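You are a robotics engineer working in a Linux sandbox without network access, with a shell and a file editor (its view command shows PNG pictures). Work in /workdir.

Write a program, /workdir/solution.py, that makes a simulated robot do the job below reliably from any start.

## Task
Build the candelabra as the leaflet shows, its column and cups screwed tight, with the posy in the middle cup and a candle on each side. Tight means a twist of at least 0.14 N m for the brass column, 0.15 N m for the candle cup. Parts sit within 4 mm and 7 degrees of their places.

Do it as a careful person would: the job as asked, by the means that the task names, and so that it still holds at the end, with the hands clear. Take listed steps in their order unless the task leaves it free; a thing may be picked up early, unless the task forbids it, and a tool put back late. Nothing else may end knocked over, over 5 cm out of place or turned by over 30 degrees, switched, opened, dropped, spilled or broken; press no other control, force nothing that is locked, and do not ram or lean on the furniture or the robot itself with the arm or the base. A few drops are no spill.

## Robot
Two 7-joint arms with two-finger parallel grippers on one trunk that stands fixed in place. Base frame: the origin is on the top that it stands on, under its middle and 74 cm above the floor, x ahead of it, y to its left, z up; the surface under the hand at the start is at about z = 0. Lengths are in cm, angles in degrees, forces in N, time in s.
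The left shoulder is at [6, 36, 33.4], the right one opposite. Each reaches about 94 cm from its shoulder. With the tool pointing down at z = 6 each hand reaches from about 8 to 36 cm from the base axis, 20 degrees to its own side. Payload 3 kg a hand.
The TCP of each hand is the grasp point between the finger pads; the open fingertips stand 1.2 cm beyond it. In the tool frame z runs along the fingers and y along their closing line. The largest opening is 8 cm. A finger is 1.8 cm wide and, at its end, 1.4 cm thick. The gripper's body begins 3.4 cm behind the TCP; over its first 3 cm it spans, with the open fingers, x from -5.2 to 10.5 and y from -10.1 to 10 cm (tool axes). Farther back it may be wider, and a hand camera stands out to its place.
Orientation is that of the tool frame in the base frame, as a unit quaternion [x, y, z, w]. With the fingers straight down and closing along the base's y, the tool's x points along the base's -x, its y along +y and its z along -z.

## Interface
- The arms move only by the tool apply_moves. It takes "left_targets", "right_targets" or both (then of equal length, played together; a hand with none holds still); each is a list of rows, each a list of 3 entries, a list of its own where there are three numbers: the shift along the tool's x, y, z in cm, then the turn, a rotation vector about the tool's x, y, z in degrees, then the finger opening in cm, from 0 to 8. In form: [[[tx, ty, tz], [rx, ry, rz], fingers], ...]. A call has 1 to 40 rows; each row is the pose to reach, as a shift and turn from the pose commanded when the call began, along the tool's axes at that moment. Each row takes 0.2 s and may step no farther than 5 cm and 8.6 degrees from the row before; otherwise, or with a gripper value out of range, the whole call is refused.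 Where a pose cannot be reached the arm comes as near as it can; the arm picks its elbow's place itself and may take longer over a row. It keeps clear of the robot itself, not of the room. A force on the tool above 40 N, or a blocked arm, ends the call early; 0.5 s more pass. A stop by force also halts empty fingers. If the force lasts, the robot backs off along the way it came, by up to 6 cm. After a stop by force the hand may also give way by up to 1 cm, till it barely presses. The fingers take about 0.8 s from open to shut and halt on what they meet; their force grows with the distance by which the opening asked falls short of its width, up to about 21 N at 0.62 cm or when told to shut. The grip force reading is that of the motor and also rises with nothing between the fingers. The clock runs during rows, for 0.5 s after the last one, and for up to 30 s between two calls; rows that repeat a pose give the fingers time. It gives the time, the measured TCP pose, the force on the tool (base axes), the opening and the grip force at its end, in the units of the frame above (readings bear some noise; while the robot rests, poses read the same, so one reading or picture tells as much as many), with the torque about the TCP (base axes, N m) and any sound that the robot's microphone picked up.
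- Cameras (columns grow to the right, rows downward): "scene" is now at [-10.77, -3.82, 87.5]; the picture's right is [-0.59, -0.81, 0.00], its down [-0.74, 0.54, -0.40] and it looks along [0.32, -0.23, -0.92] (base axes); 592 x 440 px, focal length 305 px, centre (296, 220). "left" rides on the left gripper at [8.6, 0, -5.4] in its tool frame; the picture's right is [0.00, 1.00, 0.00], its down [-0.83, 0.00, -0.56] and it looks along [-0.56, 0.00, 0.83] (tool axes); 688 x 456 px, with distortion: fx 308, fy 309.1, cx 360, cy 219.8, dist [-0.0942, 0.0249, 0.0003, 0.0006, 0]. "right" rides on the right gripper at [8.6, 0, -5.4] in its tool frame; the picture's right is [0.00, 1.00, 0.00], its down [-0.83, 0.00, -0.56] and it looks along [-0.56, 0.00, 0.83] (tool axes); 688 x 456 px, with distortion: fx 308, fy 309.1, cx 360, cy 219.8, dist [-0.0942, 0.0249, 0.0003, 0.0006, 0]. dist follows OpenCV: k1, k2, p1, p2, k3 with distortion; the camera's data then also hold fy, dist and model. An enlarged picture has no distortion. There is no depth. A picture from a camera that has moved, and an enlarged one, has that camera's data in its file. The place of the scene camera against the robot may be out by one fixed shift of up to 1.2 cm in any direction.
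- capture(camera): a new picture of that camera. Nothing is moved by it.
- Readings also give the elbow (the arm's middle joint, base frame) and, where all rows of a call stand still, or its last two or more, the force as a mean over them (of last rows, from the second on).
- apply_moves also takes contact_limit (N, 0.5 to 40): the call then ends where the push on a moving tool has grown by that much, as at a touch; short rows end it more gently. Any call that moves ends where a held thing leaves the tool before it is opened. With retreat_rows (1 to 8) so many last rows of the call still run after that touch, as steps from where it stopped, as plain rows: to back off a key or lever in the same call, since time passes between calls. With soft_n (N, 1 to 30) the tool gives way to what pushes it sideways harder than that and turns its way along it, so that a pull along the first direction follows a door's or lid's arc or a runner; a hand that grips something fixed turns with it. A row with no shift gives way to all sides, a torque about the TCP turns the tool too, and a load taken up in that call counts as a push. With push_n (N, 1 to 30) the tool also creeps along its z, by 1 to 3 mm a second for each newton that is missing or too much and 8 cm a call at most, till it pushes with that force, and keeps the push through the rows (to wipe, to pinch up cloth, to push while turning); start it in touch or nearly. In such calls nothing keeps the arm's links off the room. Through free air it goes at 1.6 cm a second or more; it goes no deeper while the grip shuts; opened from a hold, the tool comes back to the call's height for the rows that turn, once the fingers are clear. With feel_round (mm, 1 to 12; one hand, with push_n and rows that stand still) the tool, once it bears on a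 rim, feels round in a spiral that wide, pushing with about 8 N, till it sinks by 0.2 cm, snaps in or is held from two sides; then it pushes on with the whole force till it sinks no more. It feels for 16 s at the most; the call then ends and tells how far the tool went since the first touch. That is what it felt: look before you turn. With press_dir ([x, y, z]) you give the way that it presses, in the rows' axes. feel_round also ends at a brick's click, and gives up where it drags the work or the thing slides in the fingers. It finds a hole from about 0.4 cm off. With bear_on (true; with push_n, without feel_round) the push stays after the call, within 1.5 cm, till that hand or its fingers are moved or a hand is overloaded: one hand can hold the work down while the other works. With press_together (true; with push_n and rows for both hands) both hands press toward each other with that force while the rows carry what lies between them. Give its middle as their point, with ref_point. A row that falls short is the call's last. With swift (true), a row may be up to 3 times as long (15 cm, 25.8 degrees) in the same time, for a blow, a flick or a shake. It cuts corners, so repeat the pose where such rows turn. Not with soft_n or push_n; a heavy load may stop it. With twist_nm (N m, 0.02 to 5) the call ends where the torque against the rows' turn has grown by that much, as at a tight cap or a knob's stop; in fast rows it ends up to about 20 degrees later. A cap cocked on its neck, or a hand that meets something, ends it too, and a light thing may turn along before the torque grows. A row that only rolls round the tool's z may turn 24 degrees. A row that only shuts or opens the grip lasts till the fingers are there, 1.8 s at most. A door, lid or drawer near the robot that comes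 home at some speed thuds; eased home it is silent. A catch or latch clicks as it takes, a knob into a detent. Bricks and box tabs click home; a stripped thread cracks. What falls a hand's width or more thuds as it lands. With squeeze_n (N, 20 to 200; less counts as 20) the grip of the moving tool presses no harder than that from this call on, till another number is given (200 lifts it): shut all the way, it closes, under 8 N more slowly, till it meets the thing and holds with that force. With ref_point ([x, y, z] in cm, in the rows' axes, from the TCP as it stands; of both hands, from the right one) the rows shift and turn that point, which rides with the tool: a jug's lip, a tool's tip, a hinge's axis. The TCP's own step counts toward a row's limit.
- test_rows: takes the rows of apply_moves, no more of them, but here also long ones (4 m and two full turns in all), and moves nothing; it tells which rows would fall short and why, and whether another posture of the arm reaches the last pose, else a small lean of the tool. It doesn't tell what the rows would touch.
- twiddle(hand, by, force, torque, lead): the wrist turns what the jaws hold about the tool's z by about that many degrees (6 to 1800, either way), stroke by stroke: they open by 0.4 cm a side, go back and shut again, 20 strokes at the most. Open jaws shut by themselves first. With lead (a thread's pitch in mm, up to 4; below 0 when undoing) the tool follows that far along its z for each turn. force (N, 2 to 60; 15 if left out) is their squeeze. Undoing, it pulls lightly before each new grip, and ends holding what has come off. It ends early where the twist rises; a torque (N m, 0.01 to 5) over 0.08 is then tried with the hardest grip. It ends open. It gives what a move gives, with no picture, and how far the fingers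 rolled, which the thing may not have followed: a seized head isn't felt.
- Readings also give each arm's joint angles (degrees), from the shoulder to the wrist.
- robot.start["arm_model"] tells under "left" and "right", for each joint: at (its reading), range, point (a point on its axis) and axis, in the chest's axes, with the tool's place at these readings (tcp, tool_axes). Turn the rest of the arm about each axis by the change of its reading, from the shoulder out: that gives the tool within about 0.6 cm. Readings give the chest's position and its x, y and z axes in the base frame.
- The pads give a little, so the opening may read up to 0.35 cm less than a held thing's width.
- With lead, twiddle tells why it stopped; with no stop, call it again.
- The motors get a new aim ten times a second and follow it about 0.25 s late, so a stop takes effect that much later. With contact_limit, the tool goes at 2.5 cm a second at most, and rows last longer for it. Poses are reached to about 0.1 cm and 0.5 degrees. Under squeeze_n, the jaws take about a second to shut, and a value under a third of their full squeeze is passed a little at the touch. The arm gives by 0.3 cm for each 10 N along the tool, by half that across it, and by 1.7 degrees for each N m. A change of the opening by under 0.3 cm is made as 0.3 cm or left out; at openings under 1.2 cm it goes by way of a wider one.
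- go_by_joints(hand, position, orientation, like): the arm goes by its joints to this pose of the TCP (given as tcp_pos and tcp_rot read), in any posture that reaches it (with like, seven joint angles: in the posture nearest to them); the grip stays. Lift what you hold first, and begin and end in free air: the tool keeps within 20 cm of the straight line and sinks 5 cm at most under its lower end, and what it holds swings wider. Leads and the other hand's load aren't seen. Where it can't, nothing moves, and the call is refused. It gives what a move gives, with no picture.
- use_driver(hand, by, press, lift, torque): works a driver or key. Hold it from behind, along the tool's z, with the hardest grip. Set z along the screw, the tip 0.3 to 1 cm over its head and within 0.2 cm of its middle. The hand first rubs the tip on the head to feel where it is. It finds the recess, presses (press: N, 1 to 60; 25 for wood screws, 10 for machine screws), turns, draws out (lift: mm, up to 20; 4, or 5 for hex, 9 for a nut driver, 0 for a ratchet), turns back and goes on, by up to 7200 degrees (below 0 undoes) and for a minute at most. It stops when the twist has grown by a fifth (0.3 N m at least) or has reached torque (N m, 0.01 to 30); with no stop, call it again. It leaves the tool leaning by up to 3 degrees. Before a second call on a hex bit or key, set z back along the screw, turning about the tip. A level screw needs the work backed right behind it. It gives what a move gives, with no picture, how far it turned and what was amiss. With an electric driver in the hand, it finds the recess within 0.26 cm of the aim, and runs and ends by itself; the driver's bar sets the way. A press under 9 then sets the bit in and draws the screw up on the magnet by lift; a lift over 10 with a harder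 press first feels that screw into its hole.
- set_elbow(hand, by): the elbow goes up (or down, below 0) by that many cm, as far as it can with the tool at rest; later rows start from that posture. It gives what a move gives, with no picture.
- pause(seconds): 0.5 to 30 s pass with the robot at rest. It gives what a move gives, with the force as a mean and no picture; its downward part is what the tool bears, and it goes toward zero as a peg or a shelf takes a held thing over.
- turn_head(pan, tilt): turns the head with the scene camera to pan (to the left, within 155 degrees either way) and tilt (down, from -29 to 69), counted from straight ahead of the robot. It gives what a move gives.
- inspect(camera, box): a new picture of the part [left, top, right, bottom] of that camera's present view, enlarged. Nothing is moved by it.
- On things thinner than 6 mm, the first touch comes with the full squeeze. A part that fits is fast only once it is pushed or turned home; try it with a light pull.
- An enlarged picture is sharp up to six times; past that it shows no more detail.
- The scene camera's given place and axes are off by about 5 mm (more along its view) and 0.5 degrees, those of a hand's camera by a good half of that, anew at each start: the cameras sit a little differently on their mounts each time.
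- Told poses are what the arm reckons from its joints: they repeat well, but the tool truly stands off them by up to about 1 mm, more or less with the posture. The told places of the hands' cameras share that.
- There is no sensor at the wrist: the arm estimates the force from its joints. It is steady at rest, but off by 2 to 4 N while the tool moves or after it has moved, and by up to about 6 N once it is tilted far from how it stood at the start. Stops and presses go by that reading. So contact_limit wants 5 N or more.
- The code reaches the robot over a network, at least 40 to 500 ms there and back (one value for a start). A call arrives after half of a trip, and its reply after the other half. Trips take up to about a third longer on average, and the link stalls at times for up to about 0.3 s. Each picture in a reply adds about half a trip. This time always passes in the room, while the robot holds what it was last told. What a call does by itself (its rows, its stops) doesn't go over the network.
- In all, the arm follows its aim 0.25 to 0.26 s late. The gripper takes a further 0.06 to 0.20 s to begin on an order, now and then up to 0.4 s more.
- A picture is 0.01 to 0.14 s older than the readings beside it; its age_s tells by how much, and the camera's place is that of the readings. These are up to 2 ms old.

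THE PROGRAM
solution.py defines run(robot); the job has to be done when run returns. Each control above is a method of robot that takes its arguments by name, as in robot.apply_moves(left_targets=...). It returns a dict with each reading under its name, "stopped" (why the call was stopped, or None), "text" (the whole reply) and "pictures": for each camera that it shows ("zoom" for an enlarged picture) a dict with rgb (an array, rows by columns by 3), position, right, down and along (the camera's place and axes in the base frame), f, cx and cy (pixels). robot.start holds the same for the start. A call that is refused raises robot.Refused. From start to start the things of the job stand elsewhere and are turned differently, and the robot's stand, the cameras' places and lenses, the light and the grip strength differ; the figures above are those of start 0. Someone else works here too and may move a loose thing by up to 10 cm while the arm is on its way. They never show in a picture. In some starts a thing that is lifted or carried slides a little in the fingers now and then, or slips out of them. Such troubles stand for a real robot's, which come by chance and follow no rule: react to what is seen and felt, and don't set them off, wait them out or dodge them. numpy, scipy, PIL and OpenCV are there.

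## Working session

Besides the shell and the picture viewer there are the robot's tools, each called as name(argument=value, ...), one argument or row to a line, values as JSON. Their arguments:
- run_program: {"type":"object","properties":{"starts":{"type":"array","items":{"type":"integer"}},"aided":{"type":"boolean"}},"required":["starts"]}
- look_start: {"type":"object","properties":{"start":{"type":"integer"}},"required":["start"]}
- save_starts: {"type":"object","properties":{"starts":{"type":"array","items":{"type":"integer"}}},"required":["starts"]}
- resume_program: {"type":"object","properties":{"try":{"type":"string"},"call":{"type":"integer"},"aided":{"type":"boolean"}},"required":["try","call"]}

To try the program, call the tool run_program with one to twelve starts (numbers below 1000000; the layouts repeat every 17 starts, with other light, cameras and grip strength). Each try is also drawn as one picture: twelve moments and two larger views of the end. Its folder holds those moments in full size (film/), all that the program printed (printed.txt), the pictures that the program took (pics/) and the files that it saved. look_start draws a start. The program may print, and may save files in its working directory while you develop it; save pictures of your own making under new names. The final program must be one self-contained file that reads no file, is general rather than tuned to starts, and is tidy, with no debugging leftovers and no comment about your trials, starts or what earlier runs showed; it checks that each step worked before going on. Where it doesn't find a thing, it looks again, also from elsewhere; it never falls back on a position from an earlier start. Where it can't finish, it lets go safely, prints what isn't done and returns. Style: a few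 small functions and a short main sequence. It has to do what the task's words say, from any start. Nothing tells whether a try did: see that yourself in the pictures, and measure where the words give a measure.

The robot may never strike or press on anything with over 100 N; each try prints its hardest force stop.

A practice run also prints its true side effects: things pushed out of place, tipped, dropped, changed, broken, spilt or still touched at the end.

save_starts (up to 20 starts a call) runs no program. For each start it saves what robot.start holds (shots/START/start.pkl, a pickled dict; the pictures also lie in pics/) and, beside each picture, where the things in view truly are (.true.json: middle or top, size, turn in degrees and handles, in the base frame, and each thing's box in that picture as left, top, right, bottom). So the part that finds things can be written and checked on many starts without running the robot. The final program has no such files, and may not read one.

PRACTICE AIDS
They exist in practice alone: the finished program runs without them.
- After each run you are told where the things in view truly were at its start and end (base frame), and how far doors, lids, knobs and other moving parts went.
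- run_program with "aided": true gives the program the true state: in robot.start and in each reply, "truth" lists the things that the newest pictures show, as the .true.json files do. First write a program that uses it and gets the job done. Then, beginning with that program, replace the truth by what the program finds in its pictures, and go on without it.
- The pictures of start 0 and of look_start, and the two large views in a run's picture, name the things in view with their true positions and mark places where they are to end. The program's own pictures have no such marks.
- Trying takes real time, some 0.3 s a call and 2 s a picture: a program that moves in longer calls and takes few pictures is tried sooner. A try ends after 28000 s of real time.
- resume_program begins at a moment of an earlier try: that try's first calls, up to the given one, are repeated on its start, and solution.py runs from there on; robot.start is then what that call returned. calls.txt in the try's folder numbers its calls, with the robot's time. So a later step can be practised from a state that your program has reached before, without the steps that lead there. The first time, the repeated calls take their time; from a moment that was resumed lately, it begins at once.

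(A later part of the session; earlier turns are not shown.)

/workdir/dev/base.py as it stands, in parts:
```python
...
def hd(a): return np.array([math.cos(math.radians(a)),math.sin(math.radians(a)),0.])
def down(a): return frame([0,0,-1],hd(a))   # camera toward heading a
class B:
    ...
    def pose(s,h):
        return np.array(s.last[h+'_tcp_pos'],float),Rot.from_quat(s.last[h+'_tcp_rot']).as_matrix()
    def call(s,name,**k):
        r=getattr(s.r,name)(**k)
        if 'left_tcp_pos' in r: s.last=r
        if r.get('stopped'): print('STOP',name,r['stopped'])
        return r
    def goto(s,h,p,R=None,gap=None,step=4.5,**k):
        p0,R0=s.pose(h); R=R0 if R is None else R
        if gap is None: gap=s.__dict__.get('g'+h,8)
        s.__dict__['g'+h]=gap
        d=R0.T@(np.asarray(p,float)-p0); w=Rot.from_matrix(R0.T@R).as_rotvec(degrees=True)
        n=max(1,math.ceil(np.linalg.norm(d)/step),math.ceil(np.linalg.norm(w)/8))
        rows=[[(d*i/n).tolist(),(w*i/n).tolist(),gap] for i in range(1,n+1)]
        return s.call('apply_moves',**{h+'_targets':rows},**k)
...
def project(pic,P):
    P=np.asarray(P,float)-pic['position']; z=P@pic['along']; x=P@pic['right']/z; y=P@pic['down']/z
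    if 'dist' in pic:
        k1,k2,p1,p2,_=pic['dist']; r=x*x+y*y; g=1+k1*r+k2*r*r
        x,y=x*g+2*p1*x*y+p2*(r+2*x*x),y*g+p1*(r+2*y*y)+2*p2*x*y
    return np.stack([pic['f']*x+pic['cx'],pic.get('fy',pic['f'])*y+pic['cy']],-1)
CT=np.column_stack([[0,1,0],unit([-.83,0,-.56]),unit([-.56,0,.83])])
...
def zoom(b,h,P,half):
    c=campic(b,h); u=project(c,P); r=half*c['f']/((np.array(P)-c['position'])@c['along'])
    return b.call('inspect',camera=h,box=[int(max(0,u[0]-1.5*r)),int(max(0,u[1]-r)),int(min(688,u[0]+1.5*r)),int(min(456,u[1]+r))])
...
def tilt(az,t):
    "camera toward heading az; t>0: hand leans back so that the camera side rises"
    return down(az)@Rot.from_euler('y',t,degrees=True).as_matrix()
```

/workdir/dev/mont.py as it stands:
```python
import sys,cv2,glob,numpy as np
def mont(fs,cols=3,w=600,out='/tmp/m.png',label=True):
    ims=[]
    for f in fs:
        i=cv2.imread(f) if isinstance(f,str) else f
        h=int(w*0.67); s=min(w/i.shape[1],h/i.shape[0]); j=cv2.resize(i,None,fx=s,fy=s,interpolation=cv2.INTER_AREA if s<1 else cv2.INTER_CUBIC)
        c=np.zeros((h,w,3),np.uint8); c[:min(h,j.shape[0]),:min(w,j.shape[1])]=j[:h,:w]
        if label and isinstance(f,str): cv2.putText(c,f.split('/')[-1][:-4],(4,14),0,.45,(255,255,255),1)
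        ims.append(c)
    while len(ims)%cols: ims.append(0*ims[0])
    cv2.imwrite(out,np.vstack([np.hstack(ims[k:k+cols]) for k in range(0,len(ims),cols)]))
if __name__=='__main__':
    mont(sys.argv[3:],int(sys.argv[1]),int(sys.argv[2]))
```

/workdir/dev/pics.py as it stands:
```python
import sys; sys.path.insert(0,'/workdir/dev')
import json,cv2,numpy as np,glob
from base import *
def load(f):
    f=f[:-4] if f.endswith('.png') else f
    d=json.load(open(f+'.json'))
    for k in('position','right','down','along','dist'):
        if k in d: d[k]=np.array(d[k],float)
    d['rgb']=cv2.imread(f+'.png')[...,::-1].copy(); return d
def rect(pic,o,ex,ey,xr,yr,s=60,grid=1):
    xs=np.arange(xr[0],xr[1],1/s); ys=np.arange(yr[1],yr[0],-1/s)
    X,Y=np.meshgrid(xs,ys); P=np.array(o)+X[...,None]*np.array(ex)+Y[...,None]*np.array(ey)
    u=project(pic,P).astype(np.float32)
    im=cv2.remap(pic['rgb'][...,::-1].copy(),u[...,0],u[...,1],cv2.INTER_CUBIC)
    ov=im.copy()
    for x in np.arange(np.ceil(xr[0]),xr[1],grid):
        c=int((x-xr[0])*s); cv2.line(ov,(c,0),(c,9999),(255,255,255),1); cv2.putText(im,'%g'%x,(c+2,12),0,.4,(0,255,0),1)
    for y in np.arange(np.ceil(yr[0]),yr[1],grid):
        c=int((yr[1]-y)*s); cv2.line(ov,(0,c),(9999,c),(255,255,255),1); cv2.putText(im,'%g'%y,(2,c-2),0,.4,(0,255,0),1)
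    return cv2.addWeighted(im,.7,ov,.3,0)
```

View /tmp/m.png

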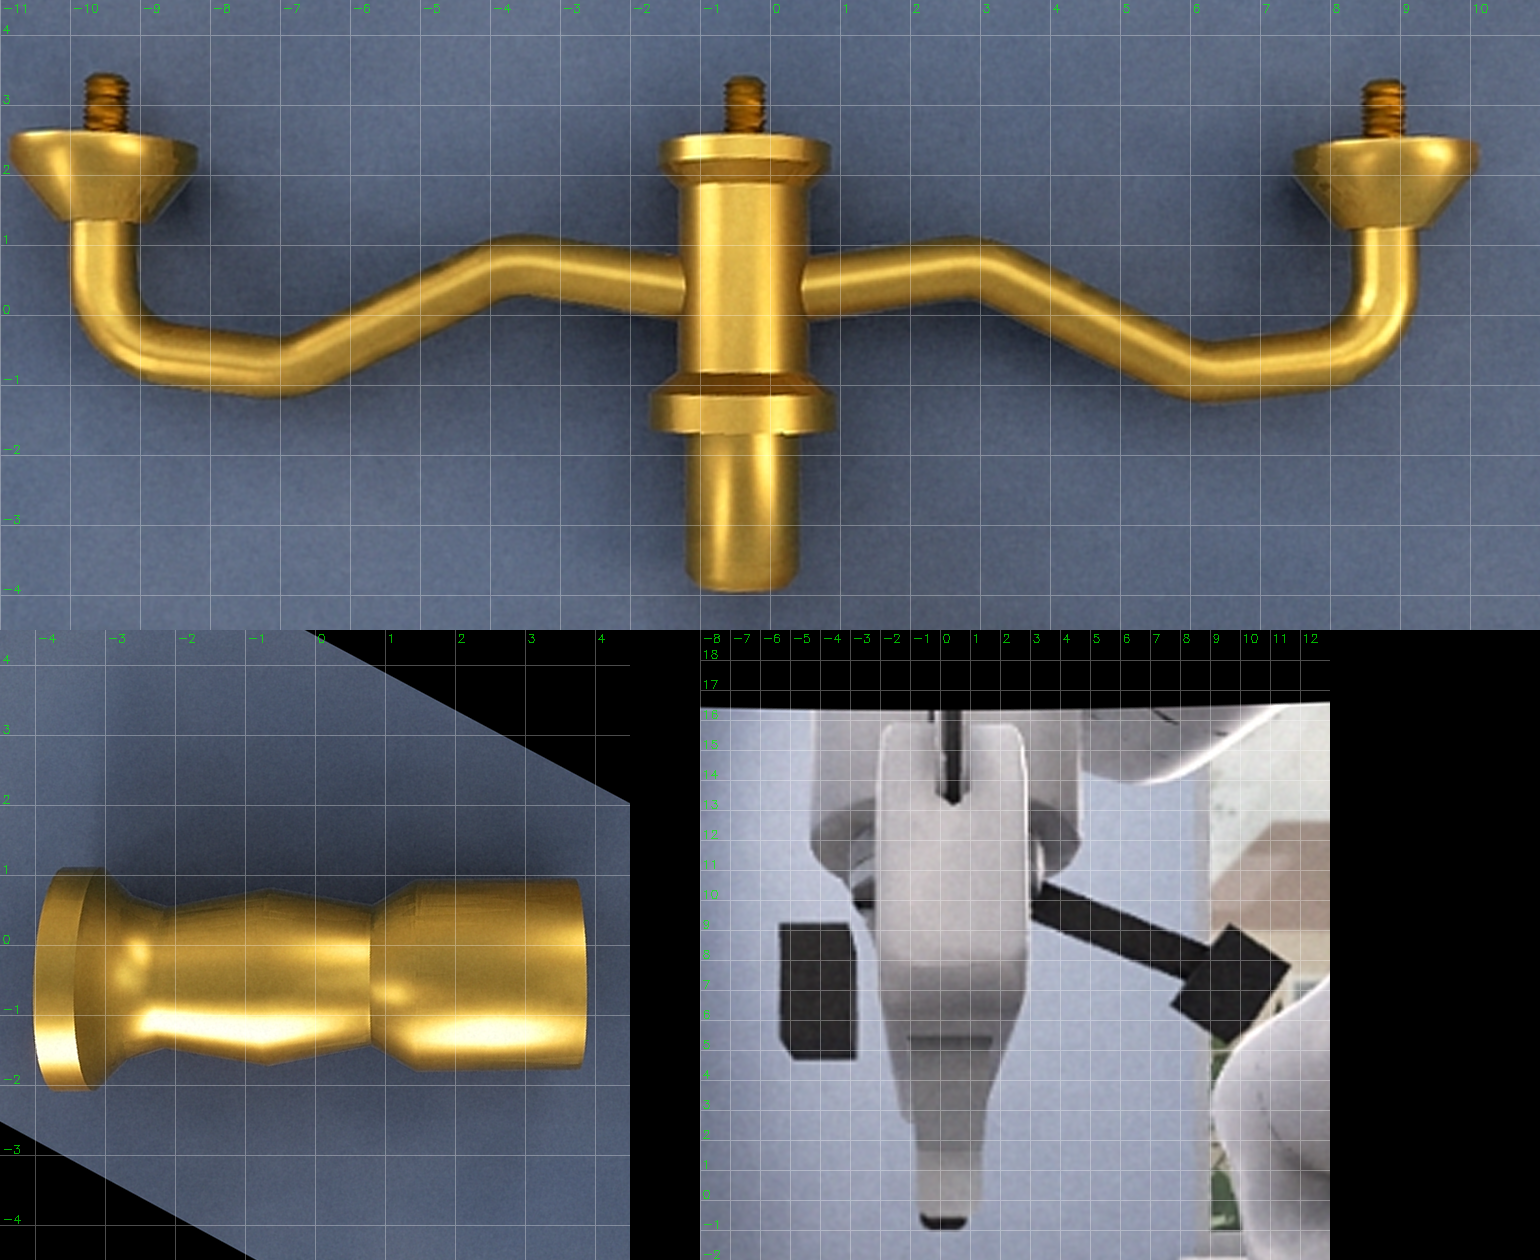

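```bash
cd /workdir; cat >> dev/base.py <<'E'
def show(b,h,tag=''):
    r=b.last; print(tag,'t',r['t'],r[h+'_tcp_pos'],'F',r[h+'_wrist_force'],'T',r[h+'_ft_torque'],'gap',r[h+'_finger_gap'],r[h+'_grasp_force'],'j7',r[h+'_joint angles'][6])
def extra(r):
    ks=('tcp_pos','tcp_rot','wrist_force','ft_torque','finger_gap','grasp_force','joint angles','elbow','chest','head pan','t:')
    print('   >',' | '.join(l for l in r['text'].split('\n') if not any(k in l.split(':')[0]+':' for k in ks)))
def truth(r,name): return [t for t in r['truth'] if name in t['name']]
def view(b,h,P,az,t,dist,half):
    R=tilt(az,t); p=np.array(P)-R@CT[:,2]*dist-R@[8.6,0,-5.4]
    b.goto(h,p,R); return zoom(b,h,P,half)
def grip(b,h,g,**k):
    b.__dict__['g'+h]=g
    r=b.call('apply_moves',**{h+'_targets':[[[0,0,0],[0,0,0],g]]},**k); return r
def exact(b,h,p,R=None,**k):
    r=b.goto(h,p,R,**k); return b.goto(h,p,R)
E
cat > solution.py <<'E'
import sys,os,pickle
sys.path.insert(0,'/workdir/dev')
from base import *
def run(robot):
    b=B(robot); h='right'
    b.goto('left',[35,45,35],down(180))
    b.goto(h,[35,0,30],down(180))
    F=np.array([24.8,-2.1,0])
    b.goto(h,F+[0,0,12],down(180))
    for g in (8,4,0):
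        grip(b,h,g); show(b,h)
        b.call('capture',camera=h)
        y=g/2+.5
        for s in ((-1,1) if g else (0,)):
            p,R=b.pose(h); zoom(b,h,p+R@[0,s*y,0],2)
    grip(b,h,8)
    for az in (180,225,270,315,360):
        exact(b,h,F+[0,0,12],down(az)); show(b,h,az)
        b.call('capture',camera=h); zoom(b,h,F+[0,0,2],6.5)
    for az,z in ((270,20),(180,20),(180,7)):
        exact(b,h,F+[0,0,z],down(az)); b.call('capture',camera=h); zoom(b,h,F+[0,0,2],6.5)
    b.goto(h,F+[0,0,15],down(180))
    C=np.array([23.7,13.7,1.6]); a=hd(107)
    # camera down at the pick
    R=tilt(107,-25); G=C+a*2.3
    b.goto('right',[35,-30,30],down(180))
    h='left'
    b.goto(h,[25,20,25],down(150))
    b.goto(h,G+[0,0,8],R,gap=6); exact(b,h,G+[0,0,3],R); b.call('capture',camera=h)
    b.goto(h,G,R,contact_limit=8); show(b,h,'at col')
    grip(b,h,0); show(b,h,'closed'); b.call('capture',camera=h)
    b.goto(h,G+[0,0,12]); show(b,h,'lifted')
    R2=tilt(107,65); 
    S=np.array([28,12,0])
    b.goto(h,S+[0,0,15],tilt(107,0))
    b.goto(h,S+[0,0,15],tilt(190,0))
    R2=tilt(-90,65)
    b.goto(h,S+[0,0,15],tilt(-90,0))
    b.goto(h,S+[0,0,15],R2); show(b,h); print(b.last[h+'_joint angles'])
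    exact(b,h,S+[0,0,7.5],R2);r=b.call('capture',camera=h); print(truth(r,'column'))
    r=b.goto(h,S+[0,0,5],R2,contact_limit=5); show(b,h,'down'); extra(r)
    grip(b,h,6); r=b.call('capture',camera=h); print(truth(r,'column'))
    p,_=b.pose(h); b.goto(h,p+[0,0,8]); b.goto(h,S+[0,0,14],down(-90))
    r=b.call('capture',camera=h); print(truth(r,'column'))
    zoom(b,h,S+[0,0,6],3)
E
```

```text
(no output)
```

run_program(
  starts=[13],
  aided=true,
)

```text
start 13: the program ran to its end; ended at 63 s after 72 calls; force stops 0; side effects: none; picture: runs/005_start13/film.png
truly, at the start (base frame, cm): candelabra foot middle [24.8, -2.1, 1.7], turned -92.0 degrees; candelabra branch middle [41.5, 0.9, 1.3], turned -91.0 degrees; drip dish middle [21.7, 32.5, 2.2], turned 90.0 degrees; drip dish middle [28.7, 32.5, 2.2], turned 90.0 degrees; drip dish middle [35.7, 32.5, 2.2], turned 90.0 degrees; short dinner candle middle [31.0, -20.3, 7.1], turned 100.0 degrees; short dinner candle middle [37.7, -19.1, 7.1], turned 100.0 degrees; taped posy middle [6.0, -17.1, 1.9], turned -154.0 degrees; brass column middle [23.7, 13.7, 1.4], turned 107.0 degrees; candle cup middle [7.3, 22.2, 1.7], turned 167.0 degrees; candle cup middle [34.8, 16.7, 1.7], turned -98.0 degrees; candle cup middle [39.8, 21.9, 1.7], turned 30.0 degrees; white rose middle [31.8, 46.0, 8.9], turned 90.0 degrees; red ranunculus middle [35.4, 52.0, 8.7], turned 90.0 degrees; candelabra leaflet middle [54.4, -1.2, 13.3], turned -91.0 degrees; purple rose middle [28.3, 52.0, 8.9], turned 90.0 degrees
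truly, at the end (base frame, cm): candelabra foot middle [24.8, -2.1, 1.7], turned -92.0 degrees; candelabra branch middle [41.5, 0.9, 1.3], turned -91.0 degrees; drip dish middle [21.7, 32.5, 2.2], turned 90.0 degrees; drip dish middle [28.7, 32.5, 2.2], turned 90.0 degrees; drip dish middle [35.7, 32.5, 2.2], turned 90.0 degrees; short dinner candle middle [31.0, -20.3, 7.1], turned 100.0 degrees; short dinner candle middle [37.7, -19.1, 7.1], turned 100.0 degrees; taped posy middle [6.0, -17.1, 1.9], turned -154.0 degrees; brass column middle [23.7, 13.7, 1.4], turned 107.0 degrees; candle cup middle [7.3, 22.2, 1.7], turned 167.0 degrees; candle cup middle [34.8, 16.7, 1.7], turned -98.0 degrees; candle cup middle [39.8, 21.9, 1.7], turned 30.0 degrees; branch holder middle [35.1, 2.7, 1.5], turned -95.0 degrees; parts board middle [28.7, 29.5, 0.8], turned -90.0 degrees; candelabra leaflet middle [54.4, -1.2, 13.3], turned -91.0 degrees; candle holder block middle [31.0, -20.3, 1.5], turned -80.0 degrees
 t 5.6 [24.81, -2.05, 12.04] F [0.2, 0.1, -0.6] T [-0.01, 0.04, -0.04] gap 8.01 0.0 j7 60.3
 t 7.1 [24.82, -2.05, 12.04] F [0.3, 0.1, -0.7] T [0.0, 0.02, -0.03] gap 4.0 0.1 j7 60.3
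 t 8.5 [24.82, -2.05, 12.04] F [0.3, 0.1, -0.5] T [0.0, 0.03, -0.01] gap 0.0 28.8 j7 60.3
180 t 11.9 [24.72, -2.08, 11.93] F [0.0, 0.2, -0.3] T [-0.03, 0.01, 0.02] gap 8.01 0.0 j7 60.5
225 t 14.6 [24.85, -2.17, 12.07] F [-0.6, 0.7, -1.5] T [-0.11, 0.05, -0.06] gap 8.01 0.0 j7 14.7
270 t 17.4 [24.81, -2.02, 12.04] F [0.3, 1.4, -0.4] T [-0.08, 0.14, -0.08] gap 8.01 0.0 j7 -29.6
315 t 20.1 [24.75, -2.16, 11.95] F [-1.4, 2.0, -1.1] T [-0.09, 0.01, 0.03] gap 8.01 0.0 j7 -74.7
360 t 22.8 [24.78, -2.14, 11.93] F [-1.2, 0.2, -1.1] T [0.0, -0.07, -0.09] gap 8.01 0.1 j7 -119.2
at col t 42.2 [24.92, 18.91, 21.85] F [-1.1, -0.4, -0.3] T [0.1, -0.2, -0.06] gap 5.99 0.0 j7 -47.6
closed t 43.5 [24.91, 18.9, 21.85] F [-1.0, -0.5, -0.3] T [0.13, -0.2, -0.07] gap 0.0 27.8 j7 -47.6
lifted t 44.4 [24.83, 18.41, 20.86] F [-0.1, -0.9, 1.3] T [0.12, -0.15, -0.05] gap 0.0 27.5 j7 -46.7
 t 54.1 [27.95, 12.01, 15.05] F [2.2, -1.3, -4.1] T [-0.49, -0.23, -0.46] gap 0.0 27.4 j7 17.4
[25.2, -10.2, -0.7, 173.9, 106.3, 59.0, 17.4]
[{'name': 'brass column', 'centre': [23.7, 13.7, 1.4], 'size': [3.0, 3.0, 7.0], 'yaw': 107.0, 'tilt': 92, 'foot_top_z': [-0.2, 3.0]}]
down t 57.6 [27.98, 11.97, 4.96] F [0.8, -3.1, -1.7] T [-0.29, -0.21, -0.13] gap 0.0 27.5 j7 -3.2
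   > left joints allow a turn about the tool's z of: [210.0, -120.0]
[{'name': 'brass column', 'centre': [23.7, 13.7, 1.4], 'size': [3.0, 3.0, 7.0], 'yaw': 107.0, 'tilt': 92, 'foot_top_z': [-0.2, 3.0]}]
[{'name': 'brass column', 'centre': [23.7, 13.7, 1.4], 'size': [3.0, 3.0, 7.0], 'yaw': 107.0, 'tilt': 92, 'foot_top_z': [-0.2, 3.0]}]
```

```bash
cd /workdir; ls runs/005_start13/pics/*.png | xargs -n1 basename | tr '\n' ' '; python3 dev/mont.py 3 560 $(ls runs/005_start13/pics/*.png | sed -n '4,6p;10,13p;17p;27p')
```

```text
000_left.png 000_right.png 000_scene.png 006_right.png 007_zoom.png 008_zoom.png 010_right.png 011_zoom.png 012_zoom.png 014_right.png 015_zoom.png 020_right.png 021_zoom.png 024_right.png 025_zoom.png 029_right.png 030_zoom.png 033_right.png 034_zoom.png 038_right.png 039_zoom.png 042_right.png 043_zoom.png 047_right.png 048_zoom.png 052_right.png 053_zoom.png 061_left.png 064_left.png 074_left.png 078_left.png 081_left.png 082_zoom.png 
```

View /tmp/m.png

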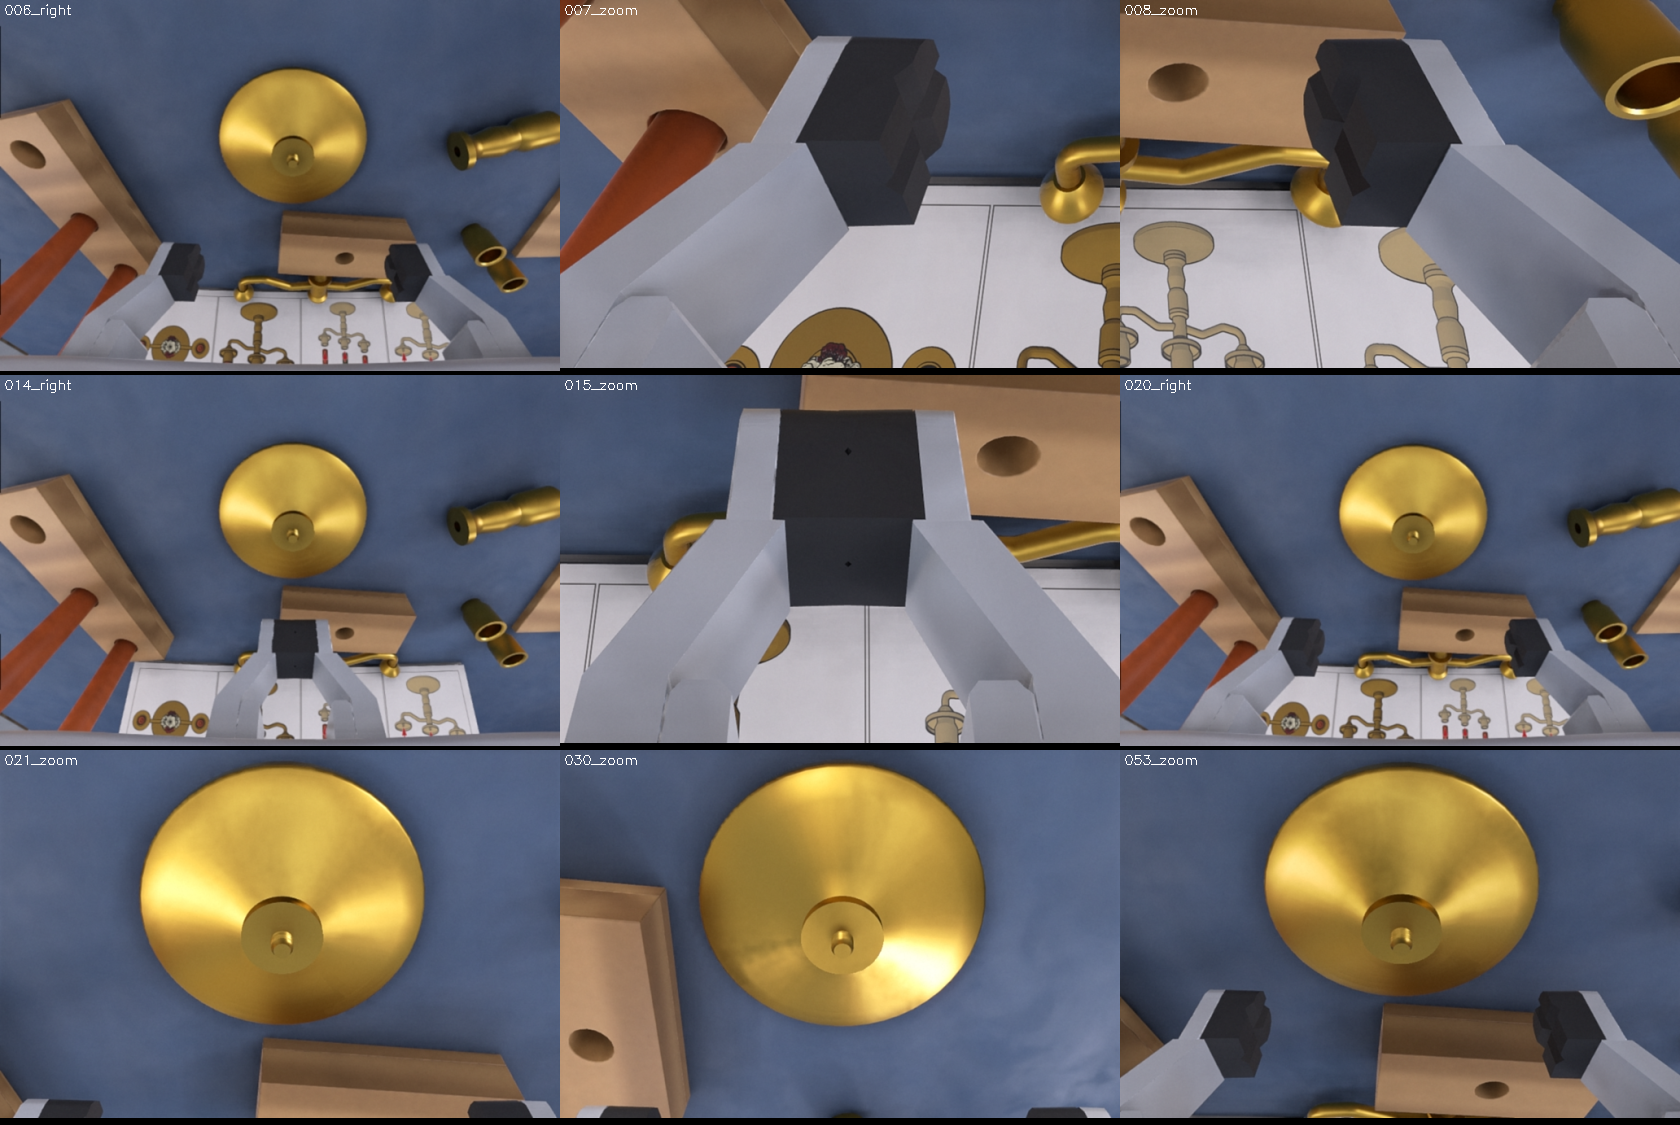

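```bash
cd /workdir; cat > dev/fit0.py <<'E'
from pics import *
from scipy.optimize import least_squares
from scipy import ndimage as ndi
ANG=np.linspace(0,2*np.pi,72,endpoint=False)
def ring(r,z): return np.column_stack([r*np.cos(ANG),r*np.sin(ANG),0*ANG+z])
def lathe(prof): return [np.vstack([ring(*a),ring(*b)]) for a,b in zip(prof,prof[1:]) if abs(a[1]-b[1])>1e-6]
def corrected(pic,x):
    C=np.column_stack([pic['right'],pic['down'],pic['along']]); C=Rot.from_matrix(C).as_matrix()
    d=dict(pic); d['position']=pic['position']+C@x[:3]; C=C@Rot.from_rotvec(x[3:6],degrees=True).as_matrix()
    d.update(right=C[:,0],down=C[:,1],along=C[:,2])
    if len(x)>6:
        d['f']=pic['f']*(1+x[6]); d['fy']=pic.get('fy',pic['f'])*(1+x[6])
    return d
def outline(pic,pieces,step=6):
    h,w=pic['rgb'].shape[:2]; m=np.zeros((h,w),np.uint8); P=[];N=[]
    for V in pieces:
        u=project(pic,V); i=cv2.convexHull(u.astype(np.float32),returnPoints=False)[:,0]
        cv2.fillConvexPoly(m,np.round(u[i]*16).astype(np.int32),1,shift=4)
        i=np.append(i,i[0]); d=np.diff(u[i],axis=0); L=np.linalg.norm(d,axis=1); S=np.r_[0,np.cumsum(L)]
        s=np.arange(step/2,S[-1],step); k=np.searchsorted(S,s)-1; t=((s-S[k])/L[k])[:,None]
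        P.append(V[i[k]]*(1-t)+V[i[k+1]]*t); N.append(np.column_stack([d[k,1],-d[k,0]])/L[k,None])
    P=np.vstack(P);N=np.vstack(N); u=np.round(project(pic,P)+2*N).astype(int)
    ok=(u[:,0]>3)&(u[:,0]<w-4)&(u[:,1]>3)&(u[:,1]<h-4); ok[ok]=m[u[ok,1],u[ok,0]]==0
    return P[ok],N[ok]
def search(img,u,N,w,signed=True):
    t=np.arange(-w,w+.01,.5); X=u[:,None]+t[None,:,None]*N[:,None]
    v=cv2.remap(img,X[...,0].astype(np.float32),X[...,1].astype(np.float32),cv2.INTER_LINEAR,borderMode=cv2.BORDER_REPLICATE)
    g=-ndi.gaussian_filter1d(v,1.5,axis=1,order=1,mode='nearest')
    if g.ndim==3: g=np.linalg.norm(g,axis=2)
    k=np.clip(g.argmax(1),1,len(t)-2); r=np.arange(len(k)); a,b,c=g[r,k-1],g[r,k],g[r,k+1]
    off=t[k]+.5*np.clip(.5*(a-c)/np.minimum(a-2*b+c,-1e-9),-1,1)
    return u+off[:,None]*N,b
def yb(pic):
    f=pic['rgb'].astype(np.float32); return (f[...,0]+f[...,1])/2-f[...,2]
E
cat > /tmp/a.py <<'E'
from fit0 import *
d='runs/005_start13/pics/'
ps=[load(d+'%03d_zoom'%i) for i in (21,25,30,34,39,43,48,53)]
print([(round(p['f']),p['cx'],p['cy']) for p in ps][:2])
def model(x): return [V+[x[7],x[8],0] for V in lathe([(x[10],0),(x[10],x[9]),(1.5,2.0)])]
for name,sig in (('f fixed',[1,1,1,1,1,1,1e-5,9,9,.5,1e-4]),('f free',[1,1,1,1,1,1,.1,9,9,.5,1e-4]),('r free',[1,1,1,1,1,1,1e-5,9,9,.5,1])):
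  x0=np.array([0,0,0,0,0,0,0,24.8,-2.1,.5,5.6]); x=x0.copy()
  for w in (25,10,4,3):
    obs=[]
    for p in ps:
        c=corrected(p,x[:7]); P,N=outline(c,model(x)); e,s=search(yb(p),project(c,P),N,w); k=s>3
        L=P-[x[7],x[8],0]; obs.append((p,L[k],N[k],e[k]))
    def res(y):
        return np.concatenate([((project(corrected(p,y[:7]),L*[y[10]/x[10],y[10]/x[10],y[9]/x[9]]+[y[7],y[8],0])-e)*N).sum(1) for p,L,N,e in obs]+[(y-x0)/sig])
    s=least_squares(res,x,loss='soft_l1',x_scale='jac'); x=s.x
  print(name,x.round(3),np.median(np.abs(s.fun)).round(2))
E
PYTHONPATH=dev python3 /tmp/a.py
```

```text
Traceback (most recent call last):
  File "/tmp/a.py", line 1, in <module>
    from fit0 import *
  File "/workdir/dev/fit0.py", line 1, in <module>
    from pics import *
  File "/workdir/dev/pics.py", line 2, in <module>
    import json,cv2,numpy as np,glob
ModuleNotFoundError: No module named 'cv2'
```

```bash
cd /workdir; echo $PYTHONPATH; cat > py <<'E'
#!/bin/bash
cd /workdir; PYTHONPATH=$PYTHONPATH:/workdir/dev:/workdir exec python3 "$@"
E
chmod +x py; ./py /tmp/a.py
```

```text
[(587, 346.5, 276.5), (590, 342.3, 279.7)]
f fixed [ 0.464 -0.227  0.249 -0.096 -1.935  2.957 -0.    24.742 -2.156  0.033
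  5.6  ] 0.51
f free [ 3.6000e-01 -3.0600e-01  4.5800e-01 -3.0300e-01 -1.5520e+00  2.3500e+00
 -1.2000e-02  2.4741e+01 -2.1570e+00  4.8000e-02  5.6000e+00] 0.47
r free [ 2.9400e-01 -2.2000e-01  4.1500e-01  1.5000e-02 -1.3090e+00  2.0070e+00
  0.0000e+00  2.4742e+01 -2.1560e+00  2.3000e-02  5.5530e+00] 0.44
```

```bash
cd /workdir; cat > solution.py <<'E'
import sys,os,pickle
sys.path.insert(0,'/workdir/dev')
from base import *
def run(robot):
    b=B(robot)
    for h,o,sg in (('right','left',-1),('left','right',1)):
        b.goto(o,[38,-sg*45,38],down(180))
        b.goto(h,[35,0,34],down(180))
        b.goto(h,[33,0,20],down(180))
        for g in (8,4,1,0):
            grip(b,h,g); print(h,g,b.last[h+'_finger_gap'])
            y=g/2+.5
            for s in ((-1,1) if g>2 else (0,)):
                p,R=b.pose(h); zoom(b,h,p+R@[0,s*y,0],1.9)
        grip(b,h,8)
        for p,az,t in (([36,0,20],180,0),([36,0,20],140,0),([36,0,20],220,0),([36,0,20],270,0),([36,0,20],90,0),([42,6,22],180,-20),([42,-6,22],180,-20),([44,0,26],180,15),([40,0,14],180,-15),([38,8,18],140,-15),([38,-8,18],220,-15),([34,0,30],180,-10),([30,0,15],180,20)):
            if az==90: b.goto(h,p,down(180))
            b.goto(h,p,tilt(az,t)); b.call('capture',camera=h)
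        b.goto(h,[35,0,34],down(180))
E
```

```text
(no output)
```

run_program(
  starts=[6],
)

```text
start 6: the program ran to its end; ended at 105 s after 84 calls; force stops 0; side effects: none; picture: runs/006_start6/film.png
truly, at the start (base frame, cm): candelabra foot middle [12.3, 7.0, 1.7], turned -89.0 degrees; candelabra branch middle [28.4, 0.8, 1.3], turned -86.0 degrees; drip dish middle [22.7, 34.6, 2.2], turned 99.0 degrees; drip dish middle [29.6, 35.7, 2.2], turned 99.0 degrees; drip dish middle [36.6, 36.8, 2.2], turned 99.0 degrees; short dinner candle middle [20.2, -21.2, 7.1], turned 52.0 degrees; short dinner candle middle [25.6, -25.4, 7.1], turned 52.0 degrees; taped posy middle [18.2, -11.9, 1.9], turned -118.0 degrees; brass column middle [27.1, 17.3, 1.4], turned -146.0 degrees; candle cup middle [23.8, 27.9, 2.5], turned 99.0 degrees; candle cup middle [30.7, 29.0, 2.5], turned 99.0 degrees; candle cup middle [37.6, 30.1, 2.5], turned 99.0 degrees; red ranunculus middle [35.3, 52.0, 8.7], turned 90.0 degrees; white rose middle [31.8, 46.0, 8.9], turned 90.0 degrees; purple rose middle [28.3, 52.0, 8.9], turned 90.0 degrees; pink dahlia middle [24.8, 46.0, 8.6], turned 90.0 degrees
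truly, at the end (base frame, cm): candelabra foot middle [12.3, 7.0, 1.7], turned -89.0 degrees; candelabra branch middle [28.4, 0.8, 1.3], turned -86.0 degrees; drip dish middle [22.7, 34.6, 2.2], turned 99.0 degrees; drip dish middle [29.6, 35.7, 2.2], turned 99.0 degrees; drip dish middle [36.6, 36.8, 2.2], turned 99.0 degrees; short dinner candle middle [20.2, -21.2, 7.1], turned 52.0 degrees; short dinner candle middle [25.6, -25.4, 7.1], turned 52.0 degrees; taped posy middle [18.2, -11.9, 1.9], turned -118.0 degrees; brass column middle [27.1, 17.3, 1.4], turned -146.0 degrees; candle cup middle [23.8, 27.9, 2.5], turned 99.0 degrees; candle cup middle [30.7, 29.0, 2.5], turned 99.0 degrees; candle cup middle [37.6, 30.1, 2.5], turned 99.0 degrees; candelabra leaflet middle [55.3, 4.1, 13.3], turned -88.0 degrees; branch holder middle [38.4, -3.5, 1.5], turned -74.0 degrees; candle holder block middle [20.2, -21.2, 1.5], turned -128.0 degrees
right 8 8.01
right 4 3.99
right 1 0.99
right 0 0.0
left 8 8.01
left 4 3.99
left 1 0.99
left 0 0.0
```

```bash
cd /workdir; cat > dev/ba.py <<'E'
from fit0 import *
def norm(pic,u):
    K=np.array([[pic['f'],0,pic['cx']],[0,pic.get('fy',pic['f']),pic['cy']],[0,0,1]])
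    return cv2.undistortPointsIter(u.reshape(-1,1,2).astype(np.float64),K,pic.get('dist',np.zeros(5)),None,None,(3,30,1e-9))[:,0]
def axes(p): return np.column_stack([p['right'],p['down'],p['along']])
def ba(ps,freef):
    sift=cv2.SIFT_create(3000,contrastThreshold=.015,enable_precise_upscale=True); F=[]
    for p in ps:
        g=cv2.cvtColor(p['rgb'],cv2.COLOR_RGB2GRAY); f=p['rgb'].astype(int)
        m=np.full(g.shape,255,np.uint8); m[285:,:280]=0; m[285:,440:]=0; m[425:]=0; m[:,:8]=0
        k,d=sift.detectAndCompute(g,m); F.append((norm(p,np.array([a.pt for a in k])),d))
    M=[]
    for i in range(len(ps)):
        for j in range(i):
            m=[a for a,b in cv2.BFMatcher().knnMatch(F[i][1],F[j][1],k=2) if a.distance<.7*b.distance]
            if len(m)>10: M.append([i,j,F[i][0][[a.queryIdx for a in m]],F[j][0][[a.trainIdx for a in m]]])
    n=len(ps)
    def cams(x): return [corrected(corrected(p,x[8+6*i:14+6*i]),x[:6]) for i,p in enumerate(ps)]
    def epi(x):
        c=cams(x); out=[]
        for i,j,a,b in M:
            sc=lambda a:a/(1+x[6])*(1+x[7]*(a*a).sum(1,keepdims=True))
            A=np.c_[sc(a),np.ones(len(a))]@axes(c[i]).T; Bv=np.c_[sc(b),np.ones(len(b))]@axes(c[j]).T; t=c[j]['position']-c[i]['position']
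            na=np.cross(t,Bv); nb=np.cross(t,A)
            out.append(308*(A*na).sum(1)/np.sqrt((na*na).sum(1)+(nb*nb).sum(1)))
        return out
    sig=np.r_[[1]*6,.1 if freef else 1e-5,1e-5,([.04]*3+[.06]*3)*n]; x=np.zeros(len(sig)); full=[list(m) for m in M]
    for th in (15,3,1,.7):
        M[:]=[list(m) for m in full]
        for m,e in zip(M,epi(x)): k=np.abs(e)<th; m[2]=m[2][k]; m[3]=m[3][k]
        s=least_squares(lambda x:np.concatenate([2*e/np.sqrt(np.sqrt(1+(e/.3)**2)) for e in epi(x)]+[x/sig]),x,x_scale=sig,max_nfev=8); x=s.x
    e=np.concatenate(epi(x)); cov=np.linalg.inv(s.jac.T@s.jac)
    print(len(e),'med',np.median(np.abs(e)).round(3),'x',x[:7].round(3),'sd',np.sqrt(np.diag(cov))[:7].round(3),'viewnoise',x[8:].reshape(-1,6).std(0).round(3))
    return x
if __name__=='__main__':
    for h in ('right','left'):
        ps=[load(f) for f in sorted(glob.glob('runs/006_start6/pics/*_%s.png'%h))[1:]]
        for ff in (0,1): np.save('/tmp/he_%s_%d.npy'%(h,ff),ba(ps,ff))
E
time ./py dev/ba.py
```

```text
3434 med 0.157 x [-0.349 -0.143  0.749 -0.106  0.121 -0.072  0.   ] sd [0.026 0.045 0.052 0.038 0.06  0.071 0.   ] viewnoise [0.019 0.017 0.015 0.028 0.021 0.025]
3440 med 0.156 x [-0.33  -0.158  0.738 -0.12   0.077 -0.068  0.002] sd [0.025 0.045 0.056 0.04  0.059 0.072 0.001] viewnoise [0.019 0.014 0.018 0.022 0.027 0.024]
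5787 med 0.146 x [-0.145  0.124  0.269 -0.028 -0.12  -0.433  0.   ] sd [0.025 0.044 0.052 0.037 0.057 0.068 0.   ] viewnoise [0.011 0.013 0.014 0.03  0.015 0.032]
5783 med 0.15 x [-0.151  0.098  0.13  -0.125 -0.105 -0.419  0.005] sd [0.024 0.043 0.052 0.036 0.056 0.067 0.001] viewnoise [0.014 0.011 0.027 0.027 0.025 0.026]
real	1m27.546s
user	1m47.004s
sys	0m0.448s
```

```bash
cd /workdir; cat > /tmp/a.py <<'E'
from fit0 import *
fs=sorted(glob.glob('runs/006_start6/pics/*_zoom.png'))
ims=[]
for h,ff in (('right',fs[:6]),('left',fs[6:])):
    x=np.load('/tmp/he_%s_0.npy'%h)
    for f,y in zip([ff[0],ff[1],ff[4]],(-4,4,.5)):
        p=load(f); p.update(position=np.array([8.6,0,-5.4]),right=CT[:,0],down=CT[:,1],along=CT[:,2]); p=corrected(p,x[:6])
        p['rgb']=(255*(p['rgb']/255.)**.6).astype(np.uint8)
        ims.append(rect(p,[.88,y,0],[0,np.sign(y),0],[0,0,1],(-.6,2),(-2.2,1.4),150,.5))
cv2.imwrite('/tmp/m.png',np.vstack([np.hstack(ims[:3]),np.hstack(ims[3:])]))
print(load(fs[0])['position'],load(fs[0])['right'],load(fs[0])['down'],load(fs[0])['along'],load(fs[0])['f'])
for s in range(5):
  import pickle
  st=pickle.load(open(f'shots/{s}/start.pkl','rb'))
  for h in ('left','right'):
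    p=st['pictures'][h]; R=Rot.from_quat(st[h+'_tcp_rot']).as_matrix()
    print(s,h,(R.T@(p['position']-st[h+'_tcp_pos'])).round(2),(R.T@p['right']).round(3),(R.T@p['along']).round(4),p['f'],p['fy'],p['cx'],p['cy'],p['dist'][:2],p['rgb'].shape, st['pictures']['scene']['f'])
E
./py /tmp/a.py
```

```text
[24.36  0.07 25.53] [1.e-04 1.e+00 1.e-03] [ 8.266e-01 -7.000e-04  5.628e-01] [ 5.628e-01  8.000e-04 -8.266e-01] 988.2
0 left [ 8.63 -0.09 -5.28] [ 0.001  1.    -0.003] [-0.5609  0.0026  0.8279] 308.0 309.1 360.0 219.8 [-0.0942  0.0249] (456, 688, 3) 304.8
0 right [ 8.58 -0.07 -5.5 ] [-0.     1.    -0.003] [-0.5612  0.0025  0.8276] 308.0 309.1 360.0 219.8 [-0.0942  0.0249] (456, 688, 3) 304.8
1 left [ 8.59 -0.01 -5.31] [0.001 1.    0.   ] [-5.614e-01  3.000e-04  8.275e-01] 308.0 309.1 360.0 219.8 [-0.0942  0.0249] (456, 688, 3) 273.4
1 right [ 8.54  0.03 -5.5 ] [ 0.  1. -0.] [-5.621e-01  3.000e-04  8.270e-01] 308.0 309.1 360.0 219.8 [-0.0942  0.0249] (456, 688, 3) 273.4
2 left [ 8.59 -0.04 -5.33] [-0.  1. -0.] [-5.626e-01  1.000e-04  8.268e-01] 308.0 309.1 360.0 219.8 [-0.0942  0.0249] (456, 688, 3) 288.2
2 right [ 8.56 -0.03 -5.5 ] [-0.001  1.     0.   ] [-0.5619 -0.0012  0.8273] 308.0 309.1 360.0 219.8 [-0.0942  0.0249] (456, 688, 3) 288.2
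3 left [ 8.66  0.03 -5.31] [ 0.002  1.    -0.   ] [-0.5622  0.0011  0.8269] 308.0 309.1 360.0 219.8 [-0.0942  0.0249] (456, 688, 3) 229.1
3 right [ 8.68  0.03 -5.48] [0.001 1.    0.001] [-5.635e-01  3.000e-04  8.261e-01] 308.0 309.1 360.0 219.8 [-0.0942  0.0249] (456, 688, 3) 229.1
4 left [ 8.66 -0.02 -5.35] [0. 1. 0.] [-5.624e-01 -2.000e-04  8.269e-01] 308.0 309.1 360.0 219.8 [-0.0942  0.0249] (456, 688, 3) 248.2
4 right [ 8.69 -0.06 -5.47] [ 0.001  1.    -0.   ] [-5.627e-01  5.000e-04  8.267e-01] 308.0 309.1 360.0 219.8 [-0.0942  0.0249] (456, 688, 3) 248.2
```

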